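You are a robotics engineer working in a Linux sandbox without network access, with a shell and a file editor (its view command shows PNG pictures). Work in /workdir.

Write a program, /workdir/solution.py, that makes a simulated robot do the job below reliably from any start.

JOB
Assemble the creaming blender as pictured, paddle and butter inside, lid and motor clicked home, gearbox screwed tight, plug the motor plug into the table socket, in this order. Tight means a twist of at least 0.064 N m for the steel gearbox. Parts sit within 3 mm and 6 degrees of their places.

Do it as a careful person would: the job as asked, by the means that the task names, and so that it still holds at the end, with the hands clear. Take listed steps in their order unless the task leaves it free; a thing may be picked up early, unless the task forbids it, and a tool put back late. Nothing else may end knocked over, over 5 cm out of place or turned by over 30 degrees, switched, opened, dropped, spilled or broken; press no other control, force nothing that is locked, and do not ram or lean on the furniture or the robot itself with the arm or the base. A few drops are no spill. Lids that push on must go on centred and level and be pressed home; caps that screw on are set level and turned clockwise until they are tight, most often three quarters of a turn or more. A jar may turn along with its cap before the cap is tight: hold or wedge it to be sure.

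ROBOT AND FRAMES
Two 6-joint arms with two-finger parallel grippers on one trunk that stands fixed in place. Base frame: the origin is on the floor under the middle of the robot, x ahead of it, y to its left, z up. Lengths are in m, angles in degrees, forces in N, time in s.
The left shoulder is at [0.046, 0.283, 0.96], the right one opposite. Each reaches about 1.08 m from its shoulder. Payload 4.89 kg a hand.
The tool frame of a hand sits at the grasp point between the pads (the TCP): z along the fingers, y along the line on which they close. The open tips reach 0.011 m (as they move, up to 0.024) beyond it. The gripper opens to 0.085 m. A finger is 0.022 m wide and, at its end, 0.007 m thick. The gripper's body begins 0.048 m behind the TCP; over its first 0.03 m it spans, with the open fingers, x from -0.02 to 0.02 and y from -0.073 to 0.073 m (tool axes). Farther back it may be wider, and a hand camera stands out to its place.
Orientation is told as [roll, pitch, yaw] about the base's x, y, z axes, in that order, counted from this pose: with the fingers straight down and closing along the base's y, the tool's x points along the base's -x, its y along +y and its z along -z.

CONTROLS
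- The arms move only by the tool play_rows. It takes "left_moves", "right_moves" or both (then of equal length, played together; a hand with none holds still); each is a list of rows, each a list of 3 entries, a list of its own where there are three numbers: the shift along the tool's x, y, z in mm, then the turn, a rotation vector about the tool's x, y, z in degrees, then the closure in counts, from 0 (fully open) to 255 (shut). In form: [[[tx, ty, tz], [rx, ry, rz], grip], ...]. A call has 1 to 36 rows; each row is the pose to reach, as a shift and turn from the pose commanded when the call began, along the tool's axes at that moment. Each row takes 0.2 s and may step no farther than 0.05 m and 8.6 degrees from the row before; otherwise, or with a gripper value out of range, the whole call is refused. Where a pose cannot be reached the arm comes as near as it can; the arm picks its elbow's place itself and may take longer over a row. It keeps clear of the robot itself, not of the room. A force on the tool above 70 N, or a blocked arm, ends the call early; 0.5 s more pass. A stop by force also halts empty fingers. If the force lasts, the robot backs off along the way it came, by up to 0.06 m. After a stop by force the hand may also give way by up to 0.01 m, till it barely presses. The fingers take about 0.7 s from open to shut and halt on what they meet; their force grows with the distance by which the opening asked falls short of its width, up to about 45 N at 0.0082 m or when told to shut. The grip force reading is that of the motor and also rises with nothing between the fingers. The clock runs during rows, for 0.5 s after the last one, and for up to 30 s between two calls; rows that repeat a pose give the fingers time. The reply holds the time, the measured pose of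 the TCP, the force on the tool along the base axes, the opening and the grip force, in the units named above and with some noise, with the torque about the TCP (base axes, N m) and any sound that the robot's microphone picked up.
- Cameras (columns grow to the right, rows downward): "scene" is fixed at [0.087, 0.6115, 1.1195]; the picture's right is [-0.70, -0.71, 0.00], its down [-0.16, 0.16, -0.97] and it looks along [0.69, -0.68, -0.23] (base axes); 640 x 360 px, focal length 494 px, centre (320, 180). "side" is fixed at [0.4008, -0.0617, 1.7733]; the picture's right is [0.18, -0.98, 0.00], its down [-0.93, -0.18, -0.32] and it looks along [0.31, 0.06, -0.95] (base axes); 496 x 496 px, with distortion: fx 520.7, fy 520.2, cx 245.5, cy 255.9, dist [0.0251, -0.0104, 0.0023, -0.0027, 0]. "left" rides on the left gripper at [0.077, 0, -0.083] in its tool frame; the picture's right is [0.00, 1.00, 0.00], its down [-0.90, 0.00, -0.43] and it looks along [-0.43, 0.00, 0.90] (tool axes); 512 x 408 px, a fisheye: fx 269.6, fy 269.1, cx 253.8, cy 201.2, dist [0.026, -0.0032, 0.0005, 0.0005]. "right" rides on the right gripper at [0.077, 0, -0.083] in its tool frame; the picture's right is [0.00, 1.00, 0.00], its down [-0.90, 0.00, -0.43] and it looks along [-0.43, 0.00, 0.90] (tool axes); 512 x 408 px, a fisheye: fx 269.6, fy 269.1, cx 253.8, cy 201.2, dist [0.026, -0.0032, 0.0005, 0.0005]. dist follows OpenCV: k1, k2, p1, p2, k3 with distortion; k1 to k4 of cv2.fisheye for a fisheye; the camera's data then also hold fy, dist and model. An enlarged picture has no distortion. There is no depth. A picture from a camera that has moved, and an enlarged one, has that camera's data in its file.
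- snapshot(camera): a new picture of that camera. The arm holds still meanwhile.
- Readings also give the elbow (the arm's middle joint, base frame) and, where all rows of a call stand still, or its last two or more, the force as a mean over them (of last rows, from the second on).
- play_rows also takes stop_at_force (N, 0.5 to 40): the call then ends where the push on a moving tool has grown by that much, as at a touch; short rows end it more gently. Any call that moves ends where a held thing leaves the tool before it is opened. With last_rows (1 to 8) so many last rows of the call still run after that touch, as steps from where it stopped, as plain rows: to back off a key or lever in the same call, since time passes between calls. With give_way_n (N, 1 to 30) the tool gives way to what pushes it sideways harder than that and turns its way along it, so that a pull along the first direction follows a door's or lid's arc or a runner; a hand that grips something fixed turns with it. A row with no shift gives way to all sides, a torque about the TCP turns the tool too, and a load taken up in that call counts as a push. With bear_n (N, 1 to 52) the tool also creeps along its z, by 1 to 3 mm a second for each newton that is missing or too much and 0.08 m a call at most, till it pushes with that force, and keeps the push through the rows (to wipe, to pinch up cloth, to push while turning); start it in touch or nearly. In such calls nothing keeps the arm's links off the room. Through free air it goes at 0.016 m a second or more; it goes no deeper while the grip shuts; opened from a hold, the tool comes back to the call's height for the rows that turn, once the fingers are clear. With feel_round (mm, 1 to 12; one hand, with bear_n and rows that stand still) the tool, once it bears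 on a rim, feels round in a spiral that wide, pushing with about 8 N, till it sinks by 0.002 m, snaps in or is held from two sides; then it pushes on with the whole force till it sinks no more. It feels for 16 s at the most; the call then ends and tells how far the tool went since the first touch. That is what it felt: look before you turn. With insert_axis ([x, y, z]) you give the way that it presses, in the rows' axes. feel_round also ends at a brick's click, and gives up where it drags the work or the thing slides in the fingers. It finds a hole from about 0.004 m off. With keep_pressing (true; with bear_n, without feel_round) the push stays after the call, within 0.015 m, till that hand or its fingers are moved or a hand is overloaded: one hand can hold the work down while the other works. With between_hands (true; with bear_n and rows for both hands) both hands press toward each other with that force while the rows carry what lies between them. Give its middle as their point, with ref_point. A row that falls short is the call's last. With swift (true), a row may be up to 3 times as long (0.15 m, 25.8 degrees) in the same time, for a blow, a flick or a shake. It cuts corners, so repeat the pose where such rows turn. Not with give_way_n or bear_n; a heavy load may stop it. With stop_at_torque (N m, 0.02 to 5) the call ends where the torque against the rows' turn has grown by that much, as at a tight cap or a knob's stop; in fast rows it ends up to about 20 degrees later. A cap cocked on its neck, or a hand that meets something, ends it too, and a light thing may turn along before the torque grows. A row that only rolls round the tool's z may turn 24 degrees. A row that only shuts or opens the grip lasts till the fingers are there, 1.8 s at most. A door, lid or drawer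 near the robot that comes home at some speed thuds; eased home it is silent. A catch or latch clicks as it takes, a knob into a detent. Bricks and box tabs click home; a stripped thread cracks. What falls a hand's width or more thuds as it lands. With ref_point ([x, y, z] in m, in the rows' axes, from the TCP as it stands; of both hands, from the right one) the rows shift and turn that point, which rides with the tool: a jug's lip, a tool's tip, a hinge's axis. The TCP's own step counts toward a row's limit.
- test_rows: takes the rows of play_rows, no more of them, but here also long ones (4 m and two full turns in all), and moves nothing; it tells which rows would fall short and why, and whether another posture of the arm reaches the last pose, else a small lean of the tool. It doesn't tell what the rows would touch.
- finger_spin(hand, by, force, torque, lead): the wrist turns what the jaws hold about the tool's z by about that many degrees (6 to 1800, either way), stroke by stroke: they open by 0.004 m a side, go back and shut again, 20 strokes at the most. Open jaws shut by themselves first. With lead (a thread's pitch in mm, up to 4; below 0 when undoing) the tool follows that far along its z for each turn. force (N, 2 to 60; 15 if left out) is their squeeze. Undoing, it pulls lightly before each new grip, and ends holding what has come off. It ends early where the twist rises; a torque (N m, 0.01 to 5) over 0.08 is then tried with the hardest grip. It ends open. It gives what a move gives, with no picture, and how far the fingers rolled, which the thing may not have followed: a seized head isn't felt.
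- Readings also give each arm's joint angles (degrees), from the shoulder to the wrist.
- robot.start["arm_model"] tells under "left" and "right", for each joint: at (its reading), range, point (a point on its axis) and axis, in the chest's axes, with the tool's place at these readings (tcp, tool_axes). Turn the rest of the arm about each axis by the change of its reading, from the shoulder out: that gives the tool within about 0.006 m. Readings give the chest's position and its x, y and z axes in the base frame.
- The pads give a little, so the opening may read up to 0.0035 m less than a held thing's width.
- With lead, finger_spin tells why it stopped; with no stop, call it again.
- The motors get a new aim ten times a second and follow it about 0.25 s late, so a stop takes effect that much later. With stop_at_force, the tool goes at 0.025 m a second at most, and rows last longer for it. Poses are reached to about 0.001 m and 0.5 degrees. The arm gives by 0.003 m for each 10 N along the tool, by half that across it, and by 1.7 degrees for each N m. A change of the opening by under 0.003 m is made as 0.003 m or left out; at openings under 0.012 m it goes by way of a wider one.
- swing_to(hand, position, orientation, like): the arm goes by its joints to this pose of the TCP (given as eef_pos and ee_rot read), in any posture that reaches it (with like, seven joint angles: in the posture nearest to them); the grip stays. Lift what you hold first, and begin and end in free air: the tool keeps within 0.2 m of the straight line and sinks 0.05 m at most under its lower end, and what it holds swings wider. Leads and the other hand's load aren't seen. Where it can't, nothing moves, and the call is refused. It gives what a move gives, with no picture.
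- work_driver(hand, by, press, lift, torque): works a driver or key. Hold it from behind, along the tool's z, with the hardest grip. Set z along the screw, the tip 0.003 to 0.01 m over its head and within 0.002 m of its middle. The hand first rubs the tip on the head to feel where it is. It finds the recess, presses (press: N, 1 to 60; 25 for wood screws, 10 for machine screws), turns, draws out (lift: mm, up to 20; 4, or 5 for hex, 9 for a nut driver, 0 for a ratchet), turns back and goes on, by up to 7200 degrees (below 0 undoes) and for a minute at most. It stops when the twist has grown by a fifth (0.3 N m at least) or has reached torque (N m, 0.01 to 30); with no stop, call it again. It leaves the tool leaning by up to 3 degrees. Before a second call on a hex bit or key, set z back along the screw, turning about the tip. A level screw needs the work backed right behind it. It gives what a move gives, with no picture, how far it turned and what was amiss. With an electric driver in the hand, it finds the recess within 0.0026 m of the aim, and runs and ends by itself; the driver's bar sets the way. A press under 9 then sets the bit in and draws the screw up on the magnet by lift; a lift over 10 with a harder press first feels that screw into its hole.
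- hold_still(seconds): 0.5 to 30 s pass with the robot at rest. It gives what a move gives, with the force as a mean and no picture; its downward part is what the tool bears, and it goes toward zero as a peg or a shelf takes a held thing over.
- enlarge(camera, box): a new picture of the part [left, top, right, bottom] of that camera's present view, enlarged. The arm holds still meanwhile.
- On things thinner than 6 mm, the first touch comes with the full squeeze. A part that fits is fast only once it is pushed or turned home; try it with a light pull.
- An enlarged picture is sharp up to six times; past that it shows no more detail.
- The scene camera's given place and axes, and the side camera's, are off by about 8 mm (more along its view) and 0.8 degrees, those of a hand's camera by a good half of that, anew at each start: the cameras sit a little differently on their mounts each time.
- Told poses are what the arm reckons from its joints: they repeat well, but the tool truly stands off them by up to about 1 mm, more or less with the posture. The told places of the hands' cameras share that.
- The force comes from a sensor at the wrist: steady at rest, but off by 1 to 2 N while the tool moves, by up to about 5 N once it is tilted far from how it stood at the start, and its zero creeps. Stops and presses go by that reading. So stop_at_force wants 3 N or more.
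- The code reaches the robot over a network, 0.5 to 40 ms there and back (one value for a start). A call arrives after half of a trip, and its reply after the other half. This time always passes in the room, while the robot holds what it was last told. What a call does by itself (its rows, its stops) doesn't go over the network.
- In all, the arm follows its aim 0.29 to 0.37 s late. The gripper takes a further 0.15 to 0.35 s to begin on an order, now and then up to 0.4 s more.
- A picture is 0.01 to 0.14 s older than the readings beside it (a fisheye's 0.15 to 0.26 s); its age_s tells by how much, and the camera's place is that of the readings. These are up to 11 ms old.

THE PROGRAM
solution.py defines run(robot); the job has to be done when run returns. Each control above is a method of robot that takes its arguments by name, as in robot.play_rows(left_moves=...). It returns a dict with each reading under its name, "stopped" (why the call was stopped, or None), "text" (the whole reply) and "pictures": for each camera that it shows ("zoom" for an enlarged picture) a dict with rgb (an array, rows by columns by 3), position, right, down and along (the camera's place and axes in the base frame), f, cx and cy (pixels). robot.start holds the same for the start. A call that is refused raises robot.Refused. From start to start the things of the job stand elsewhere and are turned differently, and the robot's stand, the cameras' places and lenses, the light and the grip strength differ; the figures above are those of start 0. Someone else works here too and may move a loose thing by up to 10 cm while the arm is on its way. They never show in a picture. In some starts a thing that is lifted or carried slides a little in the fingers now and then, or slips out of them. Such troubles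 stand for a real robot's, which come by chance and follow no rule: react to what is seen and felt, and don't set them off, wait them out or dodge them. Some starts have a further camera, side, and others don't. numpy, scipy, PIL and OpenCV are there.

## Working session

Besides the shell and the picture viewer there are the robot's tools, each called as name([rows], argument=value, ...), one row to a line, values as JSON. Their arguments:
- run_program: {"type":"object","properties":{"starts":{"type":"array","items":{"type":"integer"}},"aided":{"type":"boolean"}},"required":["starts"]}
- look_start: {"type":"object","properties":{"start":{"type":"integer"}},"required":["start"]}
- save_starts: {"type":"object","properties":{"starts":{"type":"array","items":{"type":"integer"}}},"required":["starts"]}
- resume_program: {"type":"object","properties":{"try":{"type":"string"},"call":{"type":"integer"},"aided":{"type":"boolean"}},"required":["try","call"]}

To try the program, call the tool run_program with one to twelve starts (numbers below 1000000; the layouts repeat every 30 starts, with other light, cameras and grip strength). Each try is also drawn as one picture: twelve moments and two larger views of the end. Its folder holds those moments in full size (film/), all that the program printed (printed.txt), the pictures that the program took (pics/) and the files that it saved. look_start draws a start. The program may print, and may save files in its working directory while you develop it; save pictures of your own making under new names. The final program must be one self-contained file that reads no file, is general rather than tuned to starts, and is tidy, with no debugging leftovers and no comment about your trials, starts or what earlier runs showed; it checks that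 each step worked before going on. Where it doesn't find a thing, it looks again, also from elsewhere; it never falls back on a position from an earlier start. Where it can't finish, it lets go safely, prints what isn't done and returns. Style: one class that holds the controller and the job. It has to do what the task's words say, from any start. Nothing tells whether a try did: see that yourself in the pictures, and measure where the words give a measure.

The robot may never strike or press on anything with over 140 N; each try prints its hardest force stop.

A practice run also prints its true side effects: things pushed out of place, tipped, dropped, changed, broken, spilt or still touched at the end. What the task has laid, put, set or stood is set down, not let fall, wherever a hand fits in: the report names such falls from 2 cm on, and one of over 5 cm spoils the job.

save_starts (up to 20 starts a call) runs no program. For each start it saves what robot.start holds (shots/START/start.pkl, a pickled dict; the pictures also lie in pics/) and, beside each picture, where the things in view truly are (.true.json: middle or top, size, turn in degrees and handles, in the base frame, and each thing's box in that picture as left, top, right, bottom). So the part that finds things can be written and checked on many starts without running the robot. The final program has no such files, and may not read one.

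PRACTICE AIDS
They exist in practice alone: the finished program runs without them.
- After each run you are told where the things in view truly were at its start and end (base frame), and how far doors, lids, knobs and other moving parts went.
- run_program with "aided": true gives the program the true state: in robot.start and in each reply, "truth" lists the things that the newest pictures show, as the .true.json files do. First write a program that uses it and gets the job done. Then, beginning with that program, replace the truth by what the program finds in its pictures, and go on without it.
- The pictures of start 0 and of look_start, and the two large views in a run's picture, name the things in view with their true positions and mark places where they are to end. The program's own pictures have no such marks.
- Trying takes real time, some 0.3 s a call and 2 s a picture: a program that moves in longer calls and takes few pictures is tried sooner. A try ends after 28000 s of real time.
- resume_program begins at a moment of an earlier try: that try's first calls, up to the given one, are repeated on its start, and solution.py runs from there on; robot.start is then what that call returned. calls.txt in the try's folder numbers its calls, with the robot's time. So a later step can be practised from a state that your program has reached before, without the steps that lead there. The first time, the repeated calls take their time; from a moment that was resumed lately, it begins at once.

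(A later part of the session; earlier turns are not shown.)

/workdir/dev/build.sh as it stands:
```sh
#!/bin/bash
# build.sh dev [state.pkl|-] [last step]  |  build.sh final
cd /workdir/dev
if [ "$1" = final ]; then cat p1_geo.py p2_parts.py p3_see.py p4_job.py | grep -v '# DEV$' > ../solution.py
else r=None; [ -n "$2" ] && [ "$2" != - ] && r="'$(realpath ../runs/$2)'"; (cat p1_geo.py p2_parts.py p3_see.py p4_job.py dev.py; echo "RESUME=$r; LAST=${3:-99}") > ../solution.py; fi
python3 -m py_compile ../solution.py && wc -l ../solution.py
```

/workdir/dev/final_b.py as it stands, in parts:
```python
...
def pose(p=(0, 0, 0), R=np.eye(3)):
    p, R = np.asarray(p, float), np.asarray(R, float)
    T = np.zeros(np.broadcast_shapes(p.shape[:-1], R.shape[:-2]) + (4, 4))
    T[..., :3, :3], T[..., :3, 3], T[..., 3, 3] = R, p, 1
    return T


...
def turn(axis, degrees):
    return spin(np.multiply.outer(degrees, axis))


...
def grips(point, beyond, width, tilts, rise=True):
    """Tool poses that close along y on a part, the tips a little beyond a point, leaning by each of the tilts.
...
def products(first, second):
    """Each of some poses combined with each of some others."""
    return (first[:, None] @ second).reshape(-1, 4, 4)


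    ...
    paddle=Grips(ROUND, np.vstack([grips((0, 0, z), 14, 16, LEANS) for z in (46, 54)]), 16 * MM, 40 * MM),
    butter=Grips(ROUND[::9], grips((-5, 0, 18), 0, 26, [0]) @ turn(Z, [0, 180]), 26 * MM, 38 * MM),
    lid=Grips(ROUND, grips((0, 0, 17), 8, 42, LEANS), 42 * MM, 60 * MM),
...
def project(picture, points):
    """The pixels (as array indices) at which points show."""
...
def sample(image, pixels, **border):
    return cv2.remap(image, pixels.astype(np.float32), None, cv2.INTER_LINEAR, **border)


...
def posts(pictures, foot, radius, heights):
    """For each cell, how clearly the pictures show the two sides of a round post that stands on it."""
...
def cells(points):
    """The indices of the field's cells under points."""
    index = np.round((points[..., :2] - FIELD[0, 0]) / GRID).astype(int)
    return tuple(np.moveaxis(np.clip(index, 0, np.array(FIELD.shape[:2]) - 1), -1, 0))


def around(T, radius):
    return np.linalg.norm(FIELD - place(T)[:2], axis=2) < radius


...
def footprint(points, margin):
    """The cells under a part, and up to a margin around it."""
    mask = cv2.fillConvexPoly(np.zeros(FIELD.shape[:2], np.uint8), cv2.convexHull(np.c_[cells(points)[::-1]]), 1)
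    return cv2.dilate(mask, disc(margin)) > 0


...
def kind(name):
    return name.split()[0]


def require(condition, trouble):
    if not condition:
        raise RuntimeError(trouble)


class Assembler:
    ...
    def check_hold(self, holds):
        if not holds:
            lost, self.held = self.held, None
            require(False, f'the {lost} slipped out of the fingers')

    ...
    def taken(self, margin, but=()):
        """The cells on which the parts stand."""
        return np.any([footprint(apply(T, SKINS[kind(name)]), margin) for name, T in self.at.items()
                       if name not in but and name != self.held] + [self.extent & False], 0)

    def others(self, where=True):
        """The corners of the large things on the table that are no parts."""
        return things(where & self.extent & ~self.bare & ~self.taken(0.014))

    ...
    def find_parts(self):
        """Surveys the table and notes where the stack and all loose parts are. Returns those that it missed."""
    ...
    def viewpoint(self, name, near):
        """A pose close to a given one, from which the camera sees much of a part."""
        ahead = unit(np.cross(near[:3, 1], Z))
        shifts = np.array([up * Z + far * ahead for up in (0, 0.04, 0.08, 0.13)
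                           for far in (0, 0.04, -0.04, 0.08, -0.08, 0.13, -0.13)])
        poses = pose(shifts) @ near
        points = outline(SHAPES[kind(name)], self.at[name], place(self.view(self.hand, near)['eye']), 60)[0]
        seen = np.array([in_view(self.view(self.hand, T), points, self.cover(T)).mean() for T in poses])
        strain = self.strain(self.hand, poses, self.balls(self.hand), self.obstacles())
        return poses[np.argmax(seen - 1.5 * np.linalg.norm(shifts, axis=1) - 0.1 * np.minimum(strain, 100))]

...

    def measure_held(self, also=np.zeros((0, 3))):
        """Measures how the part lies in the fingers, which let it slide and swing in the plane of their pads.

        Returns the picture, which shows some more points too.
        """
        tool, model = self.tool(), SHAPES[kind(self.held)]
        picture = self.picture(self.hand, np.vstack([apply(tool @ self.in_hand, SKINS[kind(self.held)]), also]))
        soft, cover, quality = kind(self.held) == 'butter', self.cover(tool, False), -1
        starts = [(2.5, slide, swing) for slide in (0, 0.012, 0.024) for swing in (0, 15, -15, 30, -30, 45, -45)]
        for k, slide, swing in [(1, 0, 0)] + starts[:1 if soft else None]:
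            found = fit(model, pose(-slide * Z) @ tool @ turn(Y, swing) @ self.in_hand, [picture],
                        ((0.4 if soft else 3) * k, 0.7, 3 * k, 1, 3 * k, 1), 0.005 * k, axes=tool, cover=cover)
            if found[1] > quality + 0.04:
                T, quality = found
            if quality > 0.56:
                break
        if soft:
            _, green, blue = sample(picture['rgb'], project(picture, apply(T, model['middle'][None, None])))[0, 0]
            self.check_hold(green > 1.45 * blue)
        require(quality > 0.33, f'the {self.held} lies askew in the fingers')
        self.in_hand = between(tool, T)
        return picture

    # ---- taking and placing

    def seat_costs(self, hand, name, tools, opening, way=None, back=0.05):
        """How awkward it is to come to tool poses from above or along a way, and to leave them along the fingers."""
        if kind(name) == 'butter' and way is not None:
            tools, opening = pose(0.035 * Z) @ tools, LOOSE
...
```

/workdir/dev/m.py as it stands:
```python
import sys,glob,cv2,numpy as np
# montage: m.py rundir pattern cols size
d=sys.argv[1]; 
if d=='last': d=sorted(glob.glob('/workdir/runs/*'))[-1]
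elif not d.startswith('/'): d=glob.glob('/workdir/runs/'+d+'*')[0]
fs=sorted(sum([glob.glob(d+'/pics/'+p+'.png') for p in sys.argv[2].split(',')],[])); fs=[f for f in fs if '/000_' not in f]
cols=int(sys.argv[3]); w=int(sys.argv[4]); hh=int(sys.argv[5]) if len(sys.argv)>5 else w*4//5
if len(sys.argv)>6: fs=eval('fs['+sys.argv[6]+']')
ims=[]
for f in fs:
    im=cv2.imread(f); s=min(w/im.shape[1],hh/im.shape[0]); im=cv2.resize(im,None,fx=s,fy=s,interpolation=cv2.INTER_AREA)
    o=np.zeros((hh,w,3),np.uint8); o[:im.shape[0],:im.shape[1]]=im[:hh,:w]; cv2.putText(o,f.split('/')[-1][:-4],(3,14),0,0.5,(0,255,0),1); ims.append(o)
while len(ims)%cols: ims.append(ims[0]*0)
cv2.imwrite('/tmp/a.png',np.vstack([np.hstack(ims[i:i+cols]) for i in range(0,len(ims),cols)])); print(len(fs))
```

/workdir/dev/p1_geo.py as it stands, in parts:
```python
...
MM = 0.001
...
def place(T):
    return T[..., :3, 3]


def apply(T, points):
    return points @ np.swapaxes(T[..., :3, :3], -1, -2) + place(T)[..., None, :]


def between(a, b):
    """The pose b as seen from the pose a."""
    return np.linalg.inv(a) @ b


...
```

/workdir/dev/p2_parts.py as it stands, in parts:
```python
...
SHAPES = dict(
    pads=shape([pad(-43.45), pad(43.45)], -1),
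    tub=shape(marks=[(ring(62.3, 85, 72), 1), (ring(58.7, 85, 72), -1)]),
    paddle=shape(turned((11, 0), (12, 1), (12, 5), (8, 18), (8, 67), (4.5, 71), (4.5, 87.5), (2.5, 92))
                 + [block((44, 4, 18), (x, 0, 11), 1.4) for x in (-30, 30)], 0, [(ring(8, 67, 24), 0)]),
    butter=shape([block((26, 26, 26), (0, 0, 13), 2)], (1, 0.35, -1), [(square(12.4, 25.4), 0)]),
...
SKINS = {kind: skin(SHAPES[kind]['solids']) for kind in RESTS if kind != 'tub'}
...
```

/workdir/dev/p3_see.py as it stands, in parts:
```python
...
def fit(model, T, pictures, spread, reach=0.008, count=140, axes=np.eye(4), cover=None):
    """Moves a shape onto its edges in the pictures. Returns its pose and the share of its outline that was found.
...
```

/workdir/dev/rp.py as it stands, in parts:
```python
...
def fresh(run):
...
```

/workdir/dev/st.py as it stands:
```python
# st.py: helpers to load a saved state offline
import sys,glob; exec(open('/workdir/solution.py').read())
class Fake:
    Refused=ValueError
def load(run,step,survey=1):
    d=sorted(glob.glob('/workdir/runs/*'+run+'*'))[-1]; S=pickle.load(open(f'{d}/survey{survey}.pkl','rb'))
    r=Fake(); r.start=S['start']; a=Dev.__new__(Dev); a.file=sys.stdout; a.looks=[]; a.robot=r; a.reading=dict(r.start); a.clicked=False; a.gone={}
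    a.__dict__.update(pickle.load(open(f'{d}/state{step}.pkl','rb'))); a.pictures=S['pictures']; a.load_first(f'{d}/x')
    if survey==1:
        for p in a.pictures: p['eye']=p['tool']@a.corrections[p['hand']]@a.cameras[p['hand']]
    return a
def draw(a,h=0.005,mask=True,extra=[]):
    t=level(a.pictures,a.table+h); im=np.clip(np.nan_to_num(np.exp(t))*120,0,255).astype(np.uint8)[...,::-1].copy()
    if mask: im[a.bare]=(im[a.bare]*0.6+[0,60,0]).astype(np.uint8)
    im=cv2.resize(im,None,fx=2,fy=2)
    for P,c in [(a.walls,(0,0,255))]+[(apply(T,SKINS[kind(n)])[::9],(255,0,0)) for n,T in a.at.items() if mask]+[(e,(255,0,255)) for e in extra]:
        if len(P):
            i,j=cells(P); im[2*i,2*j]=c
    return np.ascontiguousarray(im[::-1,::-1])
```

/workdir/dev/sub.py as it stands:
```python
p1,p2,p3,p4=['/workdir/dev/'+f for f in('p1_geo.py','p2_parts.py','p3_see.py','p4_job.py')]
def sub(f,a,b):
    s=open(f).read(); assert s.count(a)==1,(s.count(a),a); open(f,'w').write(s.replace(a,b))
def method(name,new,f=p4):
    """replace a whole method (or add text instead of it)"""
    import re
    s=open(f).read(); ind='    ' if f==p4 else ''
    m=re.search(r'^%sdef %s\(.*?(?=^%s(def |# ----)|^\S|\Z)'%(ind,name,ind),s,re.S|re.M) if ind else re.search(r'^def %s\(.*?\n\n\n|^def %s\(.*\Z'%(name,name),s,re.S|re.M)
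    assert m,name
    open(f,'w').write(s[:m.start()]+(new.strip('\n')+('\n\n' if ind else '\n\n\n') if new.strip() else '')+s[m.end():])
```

```bash
cd /workdir; cat > /tmp/t.py <<'E'
exec(open('/workdir/dev/p1_geo.py').read())
import glob,pickle,re
np.set_printoptions(suppress=True,precision=1,linewidth=200)
rows=[]
for d in sorted(glob.glob('/workdir/runs/03[0-7]*')):
    try: L=pickle.load(open(d+'/looks.pkl','rb')); log=open(d+'/log.txt').read()
    except Exception: continue
    for m in re.finditer(r'#(\d+) \S+ touch (butter \d) (\S+)',log):
        c=int(m[1]); l=[x for x in L if x['what']=='held' and x['name']==m[2] and x['call']<=c]
        if not l: continue
        l=l[-1]; ih=between(l['pic']['tool'],l['T']); t=np.linalg.inv(ih)
        tr=l['truth']; err=None
        if tr: err=(apply(l['T'],np.array([[0,0,.013]]))[0]-tr['centre'])@l['T'][:3,:3]*1e3
        rows.append((float(m[3]),d[-13:],place(t)*1e3,np.degrees(t[:2,2]),err,tr and tr['tilt']))
for r in sorted(rows,key=lambda r:r[0]): print(*r)
E
python3 /tmp/t.py
```

```text
1.4 037_start1076 [-7.4 -0.6 42. ] [3.  0.7] [ 1.3  0.2 -0.5] 3
1.5 034_start1063 [-6.8  0.3 43.1] [ 3.2 -0.4] [ 0.7  0.1 -1. ] 2
1.5 034_start1084 [-6.7  0.3 42.1] [3.5 0.6] [ 0.6 -0.7 -1.4] 2
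1.6 032_start1091 [-7.   0.6 43.4] [ 2.8 -0.6] [ 0.5 -0.5 -2. ] 1
1.6 034_start1048 [-6.3 -0.1 42.6] [ 3.1 -0.5] [ 0.5  0.8 -0.6] 3
1.6 037_start1023 [-6.6 -0.9 42.1] [2.2 0.3] [ 0.8  0.2 -0.5] 2
1.7 032_start1042 [-6.6 -0.5 43.9] [ 2.9 -0.3] [ 1.7  0.7 -0.4] 3
1.7 037_start1025 [-7.6 -0.3 43.2] [3.1 0.2] [ 1.3  0.3 -0.4] 3
1.8 032_start1057 [-7.   0.  43.5] [ 3.1 -0.2] [ 0.9  0.4 -1.2] 3
1.9 032_start1042 [-6.9 -0.2 43.1] [3.2 0.7] [ 1.6 -0.3 -0.8] 3
1.9 032_start1080 [-6.5 -0.4 42.5] [3.  0.7] [ 1.6  0.5 -1. ] 2
1.9 037_start1020 [-7.1 -0.3 42.8] [ 3.4 -0.1] [ 1.3  0.9 -0.7] 3
1.9 037_start1034 [-7.  -0.5 42.4] [ 3.2 -0.5] [ 0.6  0.1 -2.5] 2
2.0 034_start1057 [-6.1  0.3 44.2] [2.  0.7] [ 1.6 -0.6 -1.3] 1
2.0 037_start1076 [-7.4 -0.2 42.9] [2.9 0.7] [ 1.3 -0.8 -0.5] 3
2.1 032_start1059 [-6.5 -0.1 42.3] [3.5 0.3] [ 0.6  0.  -0.5] 4
2.1 034_start1076 [-6.6  0.4 43.3] [2.9 0. ] [ 0.6 -0.2 -0.9] 3
2.1 037_start1021 [-7.2  0.  42.9] [2.3 0.7] [ 0.9 -0.7 -0.4] 2
2.2 032_start1070 [-7.  -0.1 43. ] [ 1.9 -0.8] [ 1.8  0.8 -1. ] 2
2.3 034_start1032 [-7.2  0.1 43.5] [ 3.5 -0.2] [ 0.2  0.4 -1.4] 2
2.3 037_start1025 [-7.2  0.1 42. ] [ 3.4 -0.3] [ 1.4 -0.5 -0.3] 3
2.4 034_start1091 [-5.5  0.5 43. ] [-0.3 -0.6] [ 0.4  0.4 -1.5] 1
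2.5 032_start1059 [-6.5 -0.7 44.1] [3.2 0.8] [ 0.9  0.4 -2.8] 3
2.6 034_start1076 [-7.  -0.3 42.5] [2.9 0.6] [ 1.7 -0.1 -0.8] 1
2.6 034_start1091 [-6.7  0.2 43.4] [ 2.6 -0.6] [-0.2 -0.3 -2.3] 2
2.6 037_start1027 [-7.  -0.  43.5] [2.9 0.3] [ 0.7  0.3 -1. ] 2
2.8 034_start1063 [-6.3 -0.2 42.2] [ 0.8 -0.1] [ 1.6 -0.5 -0.2] 0
3.1 032_start1091 [-5.9  0.7 43.1] [-0.8 -0.8] [ 0.3  0.3 -1.2] 1
3.2 032_start1070 [-6.7  0.5 42.6] [ 1.5 -0.8] [ 1.1  0.4 -0.6] 1
3.4 037_start1023 [-7.5 -0.8 43.5] [3.4 1.1] [ 0.9 -0.1 -0.7] 3
3.5 s/032_start98 [-6.4 -0.2 42.4] [ 1.2 -0.2] [ 0.9 -0.3  0.3] 1
3.8 034_start1070 [-5.3  0.  42.6] [ 0.3 -0.9] [ 1.3  0.8 -1.2] 0
5.6 032_start1036 [-4.9  0.5 42.3] [-1.3  0.3] [ 1.  -0.8 -0.1] 1
5.8 037_start1021 [-5.3 -1.1 42.9] [-0.8  0.8] [ 0.2 -0.1  1.1] 1
6.9 s/032_start98 [-5.  -0.3 43.1] [-1.  -0.2] [0.1 0.8 0.2] 1
6.9 037_start1035 [-5.2 -0.1 42.4] [-0.9 -0.5] [1.5 0.2 0. ] 1
7.5 034_start1084 [-4.7  0.4 42.5] [-0.1 -0.5] [ 0.6  0.2 -0.5] 1
7.8 034_start1048 [-4.9  0.1 42.8] [-2.2 -0.5] [-0.3 -0.1 -0.1] 2
8.2 032_start1057 [-4.1  0.5 43.6] [-3.1  0.7] [ 0.2 -0.9 -0.3] 3
8.3 037_start1026 [-4.2  0.5 41. ] [-2.1 -0. ] [ 0.3 -1.2 -0.2] 1
8.5 034_start1032 [-4.8  1.2 42.3] [-1.  -0.7] [ 1.4 -1.   0.2] 1
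9.0 034_start1070 [-4.   0.1 43.1] [-3.4 -0.6] [ 0.3 -0.4 -0.3] 3
9.4 037_start1027 [-4.8  2.  42.6] [-1.  -0.8] [ 1.2 -1.5 -0.6] 1
9.5 034_start1057 [-4.3  0.6 43.1] [-2.6 -0.8] [-0.1 -0.7 -0.1] 3
9.5 037_start1029 [-4.1  0.3 42.6] [-2.6 -0.9] [ 0.9  1.5 -0.7] 2
10.5 /032_start114 [-4.2 -0.1 43.1] [-2.4 -0.2] [ 0.1  0.1 -1.1] 2
10.9 037_start1029 [-3.7  2.4 42.2] [-3.  -0.9] [-0.5 -2.2 -0.1] 2
10.9 037_start1035 [-4.2  0.2 42.3] [-2.5  0.7] [-0.  -0.1 -0. ] 2
11.9 037_start1026 [-4.  -1.  43.1] [-2.4  1. ] [ 0.7  0.2 -0.7] 2
12.0 /032_start114 [-3.9 -0.9 42.3] [-3.  -0.6] [ 0.   1.1 -0.2] 3
13.0 032_start1036 [-4.4  0.5 41.8] [-2.3 -0.9] [-0.5 -0.4 -0.3] 2
13.7 037_start1020 [-3.8 -0.5 42.5] [-3.1  1. ] [-1.3 -0.4 -0.3] 3
14.0 032_start1080 [-4.9  1.5 41.8] [-0.6 -1.6] [ 0.5 -0.5 -0.7] 1
14.5 037_start1034 [-3.8 -1.  41.9] [-2.4  0.6] [ 0.   1.2 -1.1] 2
```

```bash
cd /workdir; python3 - <<'E'
exec(open('/workdir/dev/sub.py').read())
sub(p2,"grips((-5, 0, 18), 0, 26, [0])","grips((-5.5, 0, 18), 0, 26, [2])")
method('measure_held','''
    def measure_held(self, also=np.zeros((0, 3))):
        """Measures how the part lies in the fingers, which let it slide and swing in the plane of their pads.

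        Butter is only seen to be there. Returns the picture, which shows some more points too.
        """
        tool, model = self.tool(), SHAPES[kind(self.held)]
        picture = self.picture(self.hand, np.vstack([apply(tool @ self.in_hand, SKINS[kind(self.held)]), also]))
        if kind(self.held) == 'butter':
            middle = project(picture, apply(tool @ self.in_hand, model['middle'][None, None]))
            _, green, blue = sample(picture['rgb'], middle)[0, 0]
            self.log('held', self.held, tool @ self.in_hand, green / blue, picture)  # DEV
            self.check_hold(green > 1.45 * blue)
            return picture
        cover, quality = self.cover(tool, False), -1
        starts = [(2.5, slide, swing) for slide in (0, 0.012, 0.024) for swing in (0, 15, -15, 30, -30, 45, -45)]
        for k, slide, swing in [(1, 0, 0)] + starts:
            found = fit(model, pose(-slide * Z) @ tool @ turn(Y, swing) @ self.in_hand, [picture],
                        (3 * k, 0.7, 3 * k, 1, 3 * k, 1), 0.005 * k, axes=tool, cover=cover)
            if found[1] > quality + 0.04:
                T, quality = found
            if quality > 0.56:
                break
        self.log('held', self.held, T, quality, picture)  # DEV
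        require(quality > 0.33, f'the {self.held} lies askew in the fingers')
        self.in_hand = between(tool, T)
        return picture
''')
E
cat runs/052_start2004/calls.txt | awk '{printf "%s:%s:%s ", $1,$2,substr($4,1,2)}' | cut -c1-4000; echo; ls runs/052_start2004/pics | grep png | tr '\n' ' '
```

```text
1:2.0:pl 2:2.0:sn 3:2.0:sn 4:3.9:pl 5:3.9:sn 6:3.9:sn 7:6.7:pl 8:6.7:sn 9:6.7:sn 10:11.1:pl 11:11.1:sn 12:11.1:sn 13:13.6:pl 14:13.6:sn 15:13.6:sn 16:16.4:pl 17:16.4:sn 18:16.4:sn 19:21.8:pl 20:56.0:pl 21:56.0:en 22:57.4:pl 23:60.4:pl 24:62.2:pl 25:64.0:pl 26:67.2:pl 27:67.2:en 28:69.5:pl 29:69.5:en 30:71.3:pl 31:71.3:en 32:72.6:pl 33:76.2:pl 34:80.3:pl 35:81.9:pl 36:83.5:pl 37:85.0:pl 38:85.0:en 39:86.5:pl 40:86.5:en 41:90.5:pl 42:90.5:en 43:91.8:pl 44:95.0:pl 45:96.8:pl 46:98.6:pl 47:100.4:pl 48:105.5:pl 49:105.5:en 50:106.9:pl 51:106.9:en 52:108.4:pl 53:108.4:en 54:109.7:pl 55:113.9:pl 56:117.1:pl 57:118.7:pl 58:121.1:pl 59:122.4:pl 60:122.4:en 61:125.8:pl 62:125.8:en 63:127.1:pl 64:130.1:pl 65:131.9:pl 66:133.7:pl 67:135.3:pl 68:137.3:pl 69:139.1:pl 70:146.2:pl 71:146.2:en 72:147.5:pl 73:147.5:en 74:149.1:pl 75:149.1:en 76:150.4:pl 77:154.6:pl 78:157.8:pl 79:159.4:pl 80:161.8:pl 81:163.0:pl 82:163.0:en 83:170.1:pl 84:170.1:en 85:171.5:pl 86:174.5:pl 87:176.3:pl 88:178.1:pl 89:181.6:pl 90:181.6:en 91:183.5:pl 92:183.5:en 93:185.5:pl 94:185.5:en 95:186.8:pl 96:188.2:pl 97:192.2:pl 98:194.9:pl 99:197.5:pl 100:199.1:pl 101:200.4:pl 102:200.4:en 103:205.8:pl 104:205.8:en 105:207.2:pl 106:210.4:pl 107:212.2:pl 108:214.0:pl 109:217.3:pl 110:217.3:en 111:219.4:pl 112:219.4:en 113:221.4:pl 114:221.4:en 115:222.6:pl 116:224.4:pl 117:228.1:pl 118:229.7:pl 119:231.3:pl 120:232.8:pl 121:232.8:en 122:238.1:pl 123:238.2:en 124:239.5:pl 125:241.9:pl 126:243.7:pl 127:250.3:pl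 128:252.3:pl 129:254.3:pl 130:256.3:pl 131:258.3:pl 132:260.3:pl 133:261.7:pl 134:277.0:pl 135:280.5:pl 136:280.5:en 137:282.8:pl 138:284.3:pl 139:287.7:pl 140:293.1:pl 141:294.3:pl 142:295.9:pl 143:298.2:pl 144:298.2:en 145:298.3:sn 146:299.8:pl 147:299.8:sn 148:311.9:pl 149:311.9:en 150:313.2:pl 151:316.2:pl 152:318.0:pl 153:319.8:pl 154:325.9:pl 155:325.9:en 156:327.7:pl 157:327.7:en 158:327.8:sn 159:329.6:pl 160:329.6:sn 161:338.8:pl 162:340.8:pl 163:340.8:en 164:342.1:pl 165:344.5:pl 166:346.4:pl 167:348.0:pl 168:349.6:pl 169:356.3:pl 170:356.3:sn 171:356.3:sn 172:358.2:pl 173:358.2:sn 174:358.2:sn 175:361.3:pl 176:361.3:sn 177:361.3:sn 178:365.8:pl 179:365.8:sn 180:365.8:sn 181:368.2:pl 182:368.2:sn 183:368.2:sn 184:370.9:pl 185:370.9:sn 186:370.9:sn 187:376.3:pl 188:399.9:pl 189:399.9:en 190:401.3:pl 191:404.3:pl 192:406.1:pl 193:407.9:pl 194:415.2:pl 195:415.2:en 196:416.7:pl 197:416.7:en 198:419.1:pl 199:419.1:en 200:420.3:pl 201:424.2:pl 202:426.8:pl 203:429.2:pl 204:432.0:pl 205:433.2:pl 206:433.2:en 207:436.6:pl 208:440.2:pl 209:440.2:en 210:440.3:sn 211:441.8:pl 212:441.8:sn 213:454.0:pl 214:454.0:en 215:455.4:pl 216:458.5:pl 217:460.3:pl 218:462.1:pl 219:468.4:pl 220:468.4:en 221:469.6:pl 222:472.0:pl 223:473.6:pl 224:475.2:pl 225:476.8:pl 226:479.5:pl 227:479.5:en 228:480.8:pl 229:484.0:pl 230:485.6:pl 231:487.4:pl 232:488.9:pl 233:488.9:en 234:492.1:pl 235:492.1:en 236:497.5:pl 237:497.5:en 238:498.8:pl 239:501.1:pl 240:503.7:pl 241:506.3:pl 242:508.3:pl 243:509.9:pl 244:511.2:pl 245:511.2:en 246:514.7:pl 247:517.5:pl 248:517.5:en 

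000_left.png 000_right.png 000_scene.png 000_side.png 002_left.png 003_right.png 005_left.png 006_right.png 009_left.png 010_right.png 012_left.png 013_right.png 016_left.png 017_right.png 019_left.png 020_right.png 025_zoom.png 033_zoom.png 035_zoom.png 037_zoom.png 046_zoom.png 049_zoom.png 051_zoom.png 061_zoom.png 063_zoom.png 065_zoom.png 074_zoom.png 076_zoom.png 088_zoom.png 090_zoom.png 092_zoom.png 101_zoom.png 103_zoom.png 110_zoom.png 112_zoom.png 115_zoom.png 124_zoom.png 126_zoom.png 133_zoom.png 135_zoom.png 137_zoom.png 145_zoom.png 148_zoom.png 163_zoom.png 172_zoom.png 173_right.png 175_right.png 178_zoom.png 184_zoom.png 186_zoom.png 187_right.png 190_right.png 193_zoom.png 201_left.png 202_right.png 204_left.png 205_right.png 207_left.png 208_right.png 210_left.png 211_right.png 214_left.png 215_right.png 217_left.png 218_right.png 222_zoom.png 228_zoom.png 230_zoom.png 232_zoom.png 240_zoom.png 243_zoom.png 244_right.png 246_right.png 249_zoom.png 255_zoom.png 263_zoom.png 269_zoom.png 271_zoom.png 273_zoom.png 282_zoom.png 285_zoom.png 
```

View /workdir/runs/052_start2004/film.png

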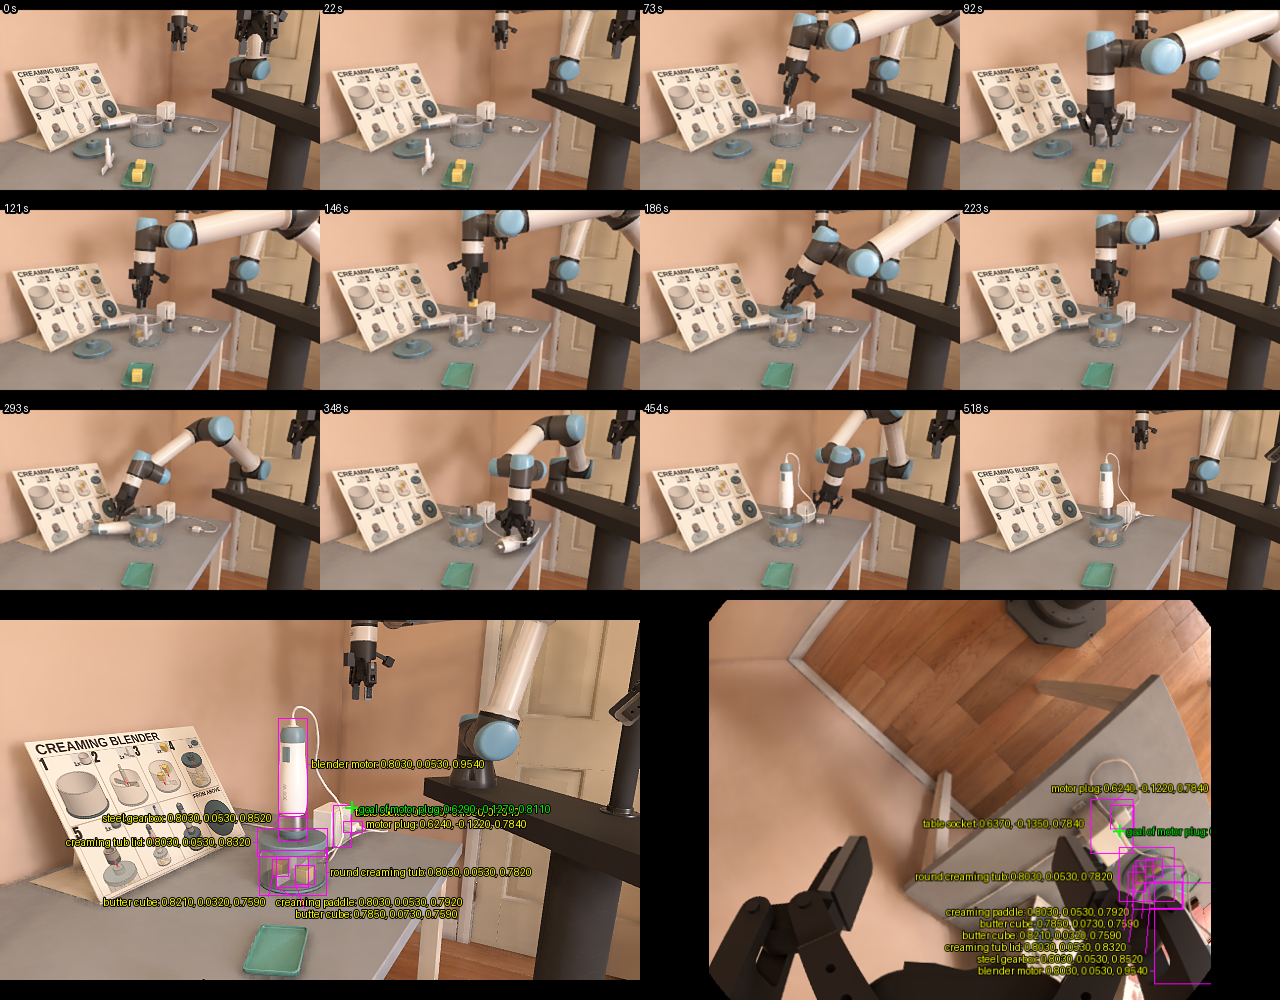

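```bash
cd /workdir; python3 dev/m.py 052_start2004 '163_zoom,172_zoom,173_right,175_right,178_zoom,184_zoom,186_zoom,187_right,190_right,228_zoom,230_zoom,232_zoom' 4 400 380
```

```text
12
```

View /tmp/a.png

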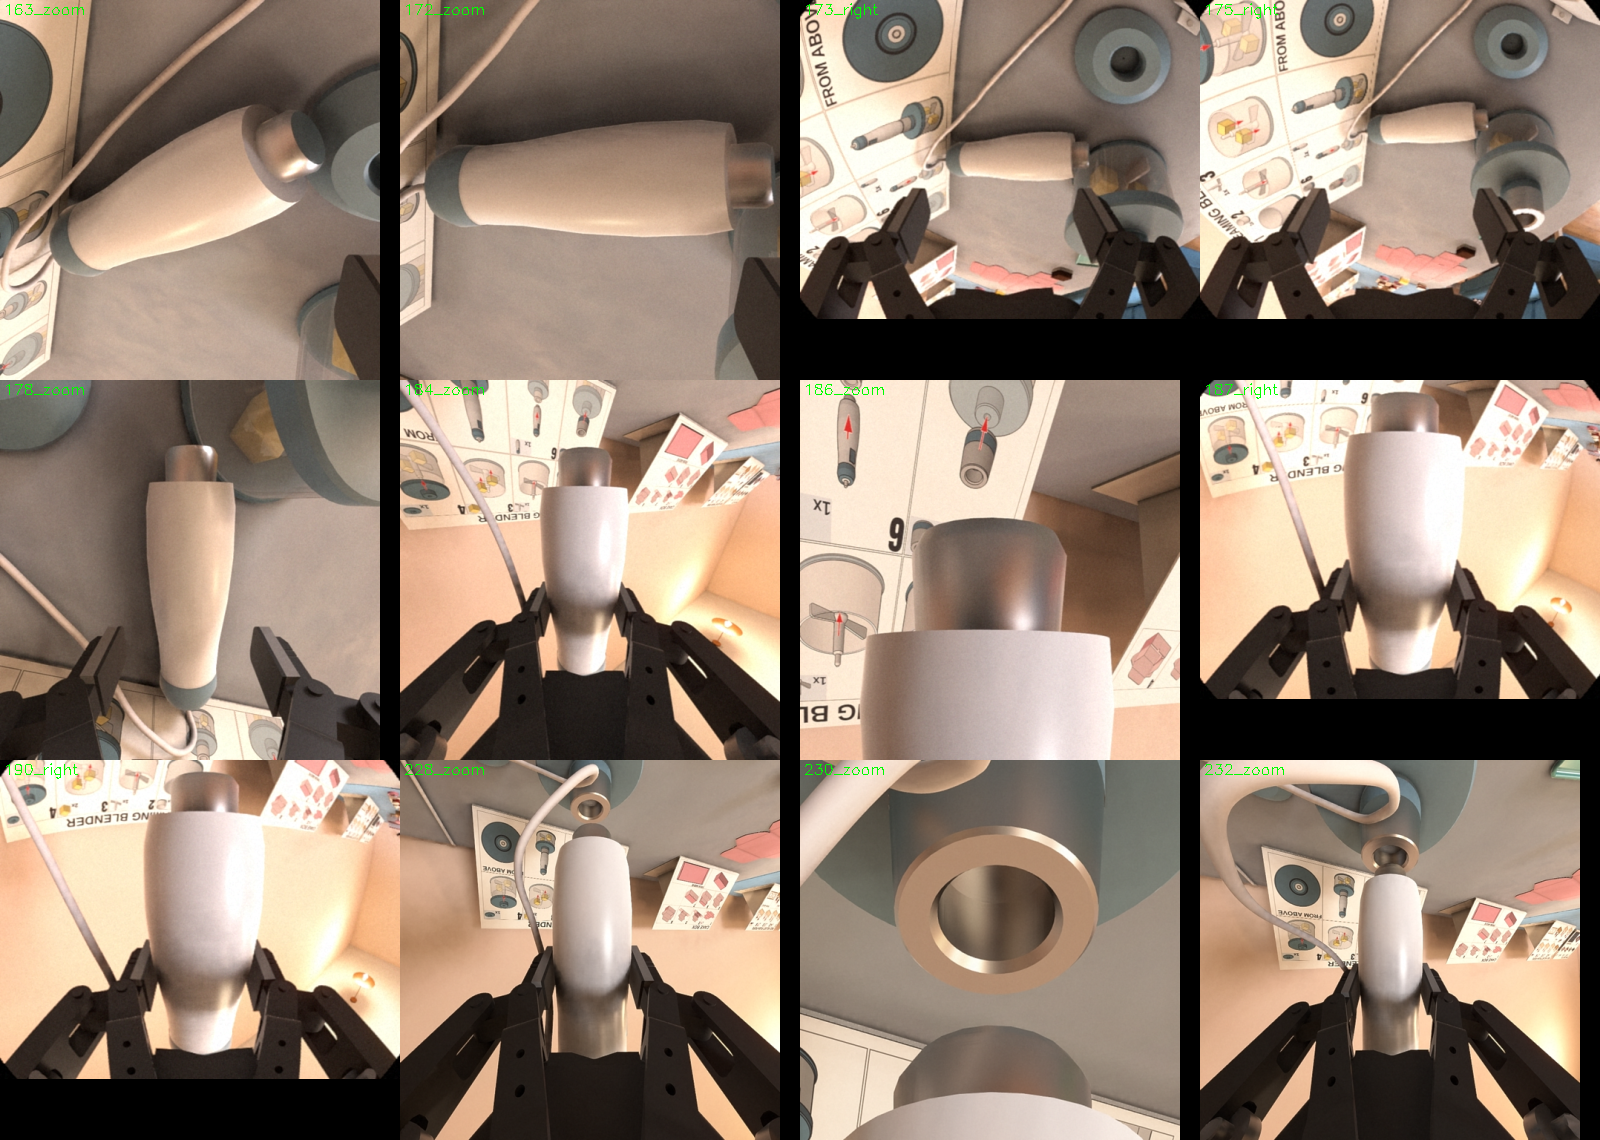

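```bash
cd /workdir; python3 - <<'E'
exec(open('/workdir/dev/sub.py').read())
sub(p4,"""        poses = pose(shifts) @ near
""","""        poses = products(pose(shifts) @ near, turn(Y, [0, 25]))
        detours = np.add.outer(1.5 * np.linalg.norm(shifts, axis=1), [0, 0.4]).ravel()
""")
sub(p4,"seen - 1.5 * np.linalg.norm(shifts, axis=1) - 0.1","seen - detours - 0.1")
E
cat runs/052_start2001/calls.txt | awk '{printf "%s:%s:%s ", $1,$2,substr($4,1,2)}' | cut -c1-900; ls runs/052_start2001/pics | grep png | tr '\n' ' '
```

```text
1:2.1:pl 2:2.1:sn 3:2.2:sn 4:4.1:pl 5:4.1:sn 6:4.1:sn 7:7.0:pl 8:7.1:sn 9:7.1:sn 10:11.6:pl 11:11.6:sn 12:11.7:sn 13:14.2:pl 14:14.2:sn 15:14.3:sn 16:17.1:pl 17:17.2:sn 18:17.2:sn 19:22.7:pl 20:57.2:pl 21:57.3:en 22:58.7:pl 23:61.7:pl 24:63.6:pl 25:65.1:pl 26:68.1:pl 27:68.1:sn 28:68.2:sn 29:70.1:pl 30:70.1:sn 31:70.2:sn 32:73.1:pl 33:73.1:sn 34:73.2:sn 35:77.7:pl 36:77.7:sn 37:77.8:sn 38:80.3:pl 39:80.3:sn 40:80.4:sn 41:83.1:pl 42:83.2:sn 43:83.2:sn 44:88.7:pl 45:123.0:pl 46:123.0:en 47:124.7:pl 48:127.9:pl 49:129.8:pl 50:131.7:pl 51:135.9:pl 52:135.9:en 53:137.7:pl 54:140.1:pl 55:142.3:pl 56:144.0:pl 57:145.7:pl 58:150.1:pl 59:150.1:en 60:151.5:pl 61:154.6:pl 62:156.3:pl 63:158.2:pl 64:161.5:pl 65:161.5:en 66:163.1:pl 67:163.1:en 68:164.9:pl 69:164.9:en 70:166.3:pl 71:169.9:pl 72:174.1:pl 73:175.9:pl 74:177.6:pl 75:179.2:pl 76:179.2:en 77:180.9:pl 78:180.9:en 79:184.5:pl 80:184.6:en 81
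000_left.png 000_right.png 000_scene.png 000_side.png 002_left.png 003_right.png 005_left.png 006_right.png 009_left.png 010_right.png 012_left.png 013_right.png 016_left.png 017_right.png 019_left.png 020_right.png 025_zoom.png 032_left.png 033_right.png 036_left.png 037_right.png 039_left.png 040_right.png 043_left.png 044_right.png 046_left.png 047_right.png 050_left.png 051_right.png 056_zoom.png 063_zoom.png 072_zoom.png 079_zoom.png 082_zoom.png 084_zoom.png 092_zoom.png 094_zoom.png 097_zoom.png 105_zoom.png 107_zoom.png 109_zoom.png 117_zoom.png 120_zoom.png 128_zoom.png 130_zoom.png 132_zoom.png 140_zoom.png 142_zoom.png 149_zoom.png 151_zoom.png 153_zoom.png 162_zoom.png 164_zoom.png 171_zoom.png 173_zoom.png 175_zoom.png 183_zoom.png 185_zoom.png 199_zoom.png 205_left.png 206_right.png 208_left.png 209_right.png 212_left.png 213_right.png 215_left.png 216_right.png 218_left.png 219_right.png 221_left.png 222_right.png 226_zoom.png 232_zoom.png 234_zoom.png 236_zoom.png 244_zoom.png 246_zoom.png 247_right.png 249_right.png 251_zoom.png 258_zoom.png 260_zoom.png 262_zoom.png 270_zoom.png 273_zoom.png 
```

View /workdir/runs/052_start2001/film.png

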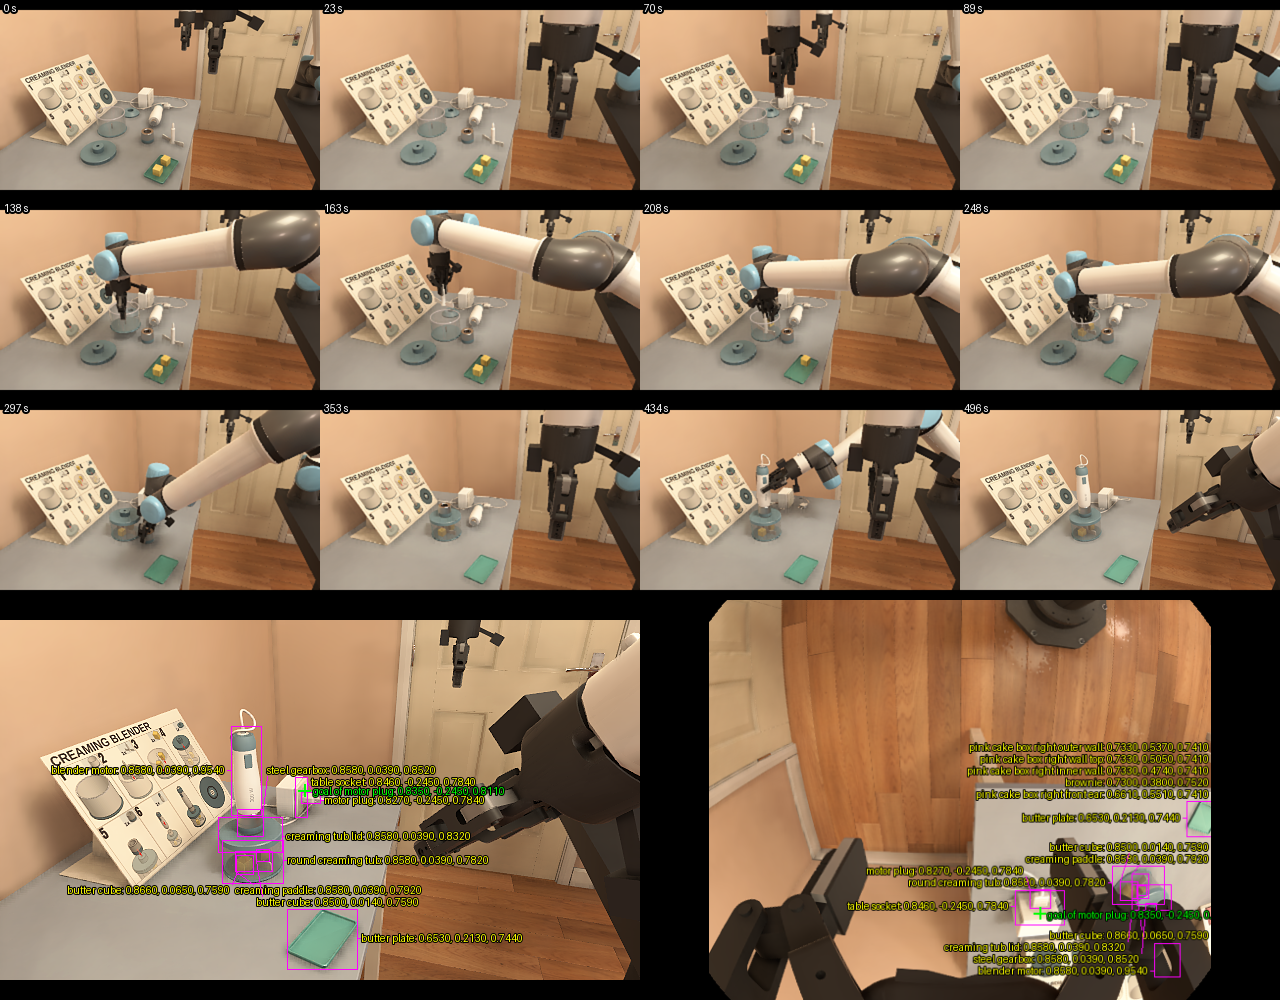

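```bash
cd /workdir; cat dev/rp.py dev/ev.py dev/mkcache.py; ls cache | head -80 | tr '\n' ' '
```

```text
# rp.py: offline replay of the surveys of any run from its pics
exec(open('/workdir/dev/st.py').read())
import json
def pic(f):
    p=json.load(open(f[:-4]+'.json')); p['rgb']=cv2.imread(f)[...,::-1].copy(); return p
def surveys(run):
    d=sorted(glob.glob('/workdir/runs/*'+run))[-1]; fs=[f for f in sorted(glob.glob(d+'/pics/*.png')) if '/000_' not in f and f.endswith(('left.png','right.png'))]
    out=[[]]; last=0
    for f in fs:
        n=int(os.path.basename(f).split('_')[0])
        if n-last>4 and out[-1]: out.append([])
        out[-1].append(f); last=n
    return d,[s for s in out if len(s)>=5]
def fresh(run):
    d,ss=surveys(run); start=pickle.load(open('/workdir/shots/%d/start.pkl'%(int(d.split('start')[-1])%30),'rb'))
    r=Fake(); r.start=start; cwd=os.getcwd(); os.chdir('/tmp'); a=Dev(r); os.chdir(cwd); a.file=sys.stdout
    a.lenses={h:pic(f'{d}/pics/000_{h}.png') for h in HANDS}; a.ss=ss; a.k=0
    def survey():
        ps=[]
        for f in ss[a.k]:
            p=pic(f); h='left' if 'left' in os.path.basename(f) else 'right'; tool=camera_pose(p)@np.linalg.inv(a.cameras[h])
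            ps.append(dict(p,hand=h,tool=tool,eye=tool@a.corrections.get(h,pose())@a.cameras[h]))
        a.k+=1; a.pictures=ps; return ps
    a.survey=survey
    return a
# ev.py: helpers over the cached first surveys
exec(open('/workdir/dev/rp.py').read())
import io
NS=sorted(int(os.path.basename(f)[:-4]) for f in glob.glob('/workdir/cache/[0-9]*.pkl'))
def cached(n):
    C=pickle.load(open(f'/workdir/cache/{n}.pkl','rb')); a=fresh(C['run']); a.file=io.StringIO(); a.corrections=C['corrections']; a.table=C['table']; a.truth=C['truth']
    a.first_survey=a.survey(); a.k=0; a.extent=table_top(a.first_survey,a.table)[1]; return a
def err(a,name,T):
    c=apply(T,np.array([CENTRE[kind(name)]])*MM)[0]
    return min([np.linalg.norm(c-t['centre']) for t in a.truth.get(kind(name),[])],default=9)
def par(f,items):
    import multiprocessing as mp
    cv2.setNumThreads(1)
    with mp.get_context('fork').Pool(2) as p: return p.map(f,items,1)
exec(open('/workdir/dev/rp.py').read())
import io
def truth(n):
    out={}
    for m in [n%30]+[k for k in range(1000,1100) if k%30==n%30]:
        for f in glob.glob(f'/workdir/shots/{m}/pics/*.true.json'):
            J=json.load(open(f)); J=J if isinstance(J,list) else J.get('things',J)
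            for t in J:
                k=KEY.get(t['name'],'holder' if t['name']=='motor holder' else None)
                if k and not any(np.linalg.norm(np.array(t['centre'])-u['centre'])<0.01 for u in out.get(k,[])): out.setdefault(k,[]).append(t)
    return out
runs=[os.path.basename(d) for d in sorted(glob.glob('/workdir/runs/0*')) if os.path.exists(d+'/pics/002_left.png') and os.path.exists(d+'/pics/020_right.png') and int(os.path.basename(d)[:3])>=11]
seen={int(r.split('start')[1]):r for r in runs}
for n,r in sorted(seen.items())[int(sys.argv[1])::2]:
    if os.path.exists(f'/workdir/cache/{n}.pkl'): continue
    a=fresh(r); a.file=io.StringIO(); ps=a.survey(); a.map_table(ps)
    pickle.dump(dict(run=r,corrections=a.corrections,table=a.table,truth=truth(n)),open(f'/workdir/cache/{n}.pkl','wb')); print(n,len(ps),round(a.table,4),end='; ',flush=True)
101.pkl 102.pkl 103.pkl 114.pkl 60.pkl 61.pkl 62.pkl 63.pkl 64.pkl 65.pkl 66.pkl 67.pkl 68.pkl 69.pkl 70.pkl 71.pkl 72.pkl 73.pkl 74.pkl 75.pkl 76.pkl 77.pkl 78.pkl 79.pkl 80.pkl 81.pkl 82.pkl 83.pkl 84.pkl 85.pkl 86.pkl 87.pkl 88.pkl 89.pkl 90.pkl 91.pkl 92.pkl 95.pkl 97.pkl 98.pkl 99.pkl 
```

```bash
cd /workdir; dev/build.sh dev; cat > /tmp/t.py <<'E'
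exec(open('/workdir/dev/rp.py').read())
a=fresh('052_start2008')
print(a.find_parts())
ps=a.pictures
P=pose([0.939,-0.032,0])
print('posts',posts(ps,a.table,8*MM,(0.028,0.044,0.06))[around(P,0.006)].max())
oth=a.others(); print([footprint(c,0.012)[cells(place(P))] for c in oth], a.taken(0.012,['paddle'])[cells(place(P))], a.extent[cells(place(P))])
T,q=fit(SHAPES['paddle'],pose([0.939,-0.032,a.table])@turn(Z,128),ps,(4,4,1.5,0,0,8),count=60); print(q,place(T))
cv2.imwrite('/tmp/a.png',draw(a,0.01,extra=[np.c_[c,c[:,0]] for c in oth]))
print(a.find_parts())
E
python3 /tmp/t.py
```

```text
1722 ../solution.py
#0 0s detect tub 4 [0.44 0.08 0.08 0.08] 0 0
#0 0s detect socket 6 [0.36 0.11 0.1  0.09] 0 0
#0 0s detect holder 20 [0.32 0.21 0.2  0.19] 14 0
#0 0s detect lid 10 [0.41 0.15 0.14 0.13] 0 0
#0 0s detect gearbox 18 [0.47 0.37 0.28 0.28] 0 0
#0 0s detect motor 4 [0.61 0.17 0.09 0.06] 3 0
#0 0s detect plug 2 [0.59 0.46] 0 0
#0 0s detect paddle 50 [0.37 0.25 0.25 0.25] 0 0
#0 0s detect butter 1 1 [0.59] 0 0
#0 0s detect butter 2 1 [0.61] 0 0
[]
posts 0.5724016988305901
[np.False_, np.False_, np.False_] False True
0.36442315531064495 [ 0.9394 -0.0313  0.7381]
#0 0s detect tub 4 [0.45 0.08 0.08 0.07] 0 0
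#0 0s detect holder 20 [0.31 0.21 0.19 0.19] 11 0
#0 0s detect lid 10 [0.41 0.17 0.14 0.14] 0 0
#0 0s detect gearbox 18 [0.49 0.34 0.24 0.19] 0 0
#0 0s detect motor 31 [0.58 0.12 0.12 0.12] 30 0
#0 0s detect plug 4 [0.58 0.46 0.1  0.07] 2 0
#0 0s detect paddle 55 [0.36 0.23 0.23 0.23] 0 0
#0 0s detect butter 1 1 [0.57] 0 0
#0 0s detect butter 2 1 [0.6] 0 0
['paddle']
```

View /tmp/a.png

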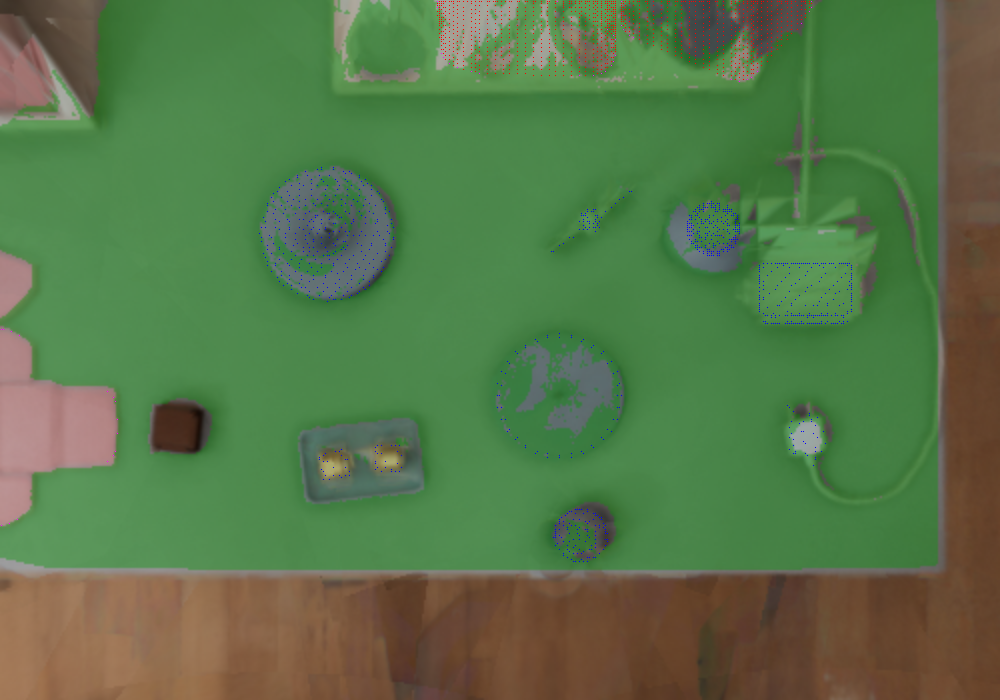

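```bash
cd /workdir; dev/build.sh dev
```

```text
1722 ../solution.py
```

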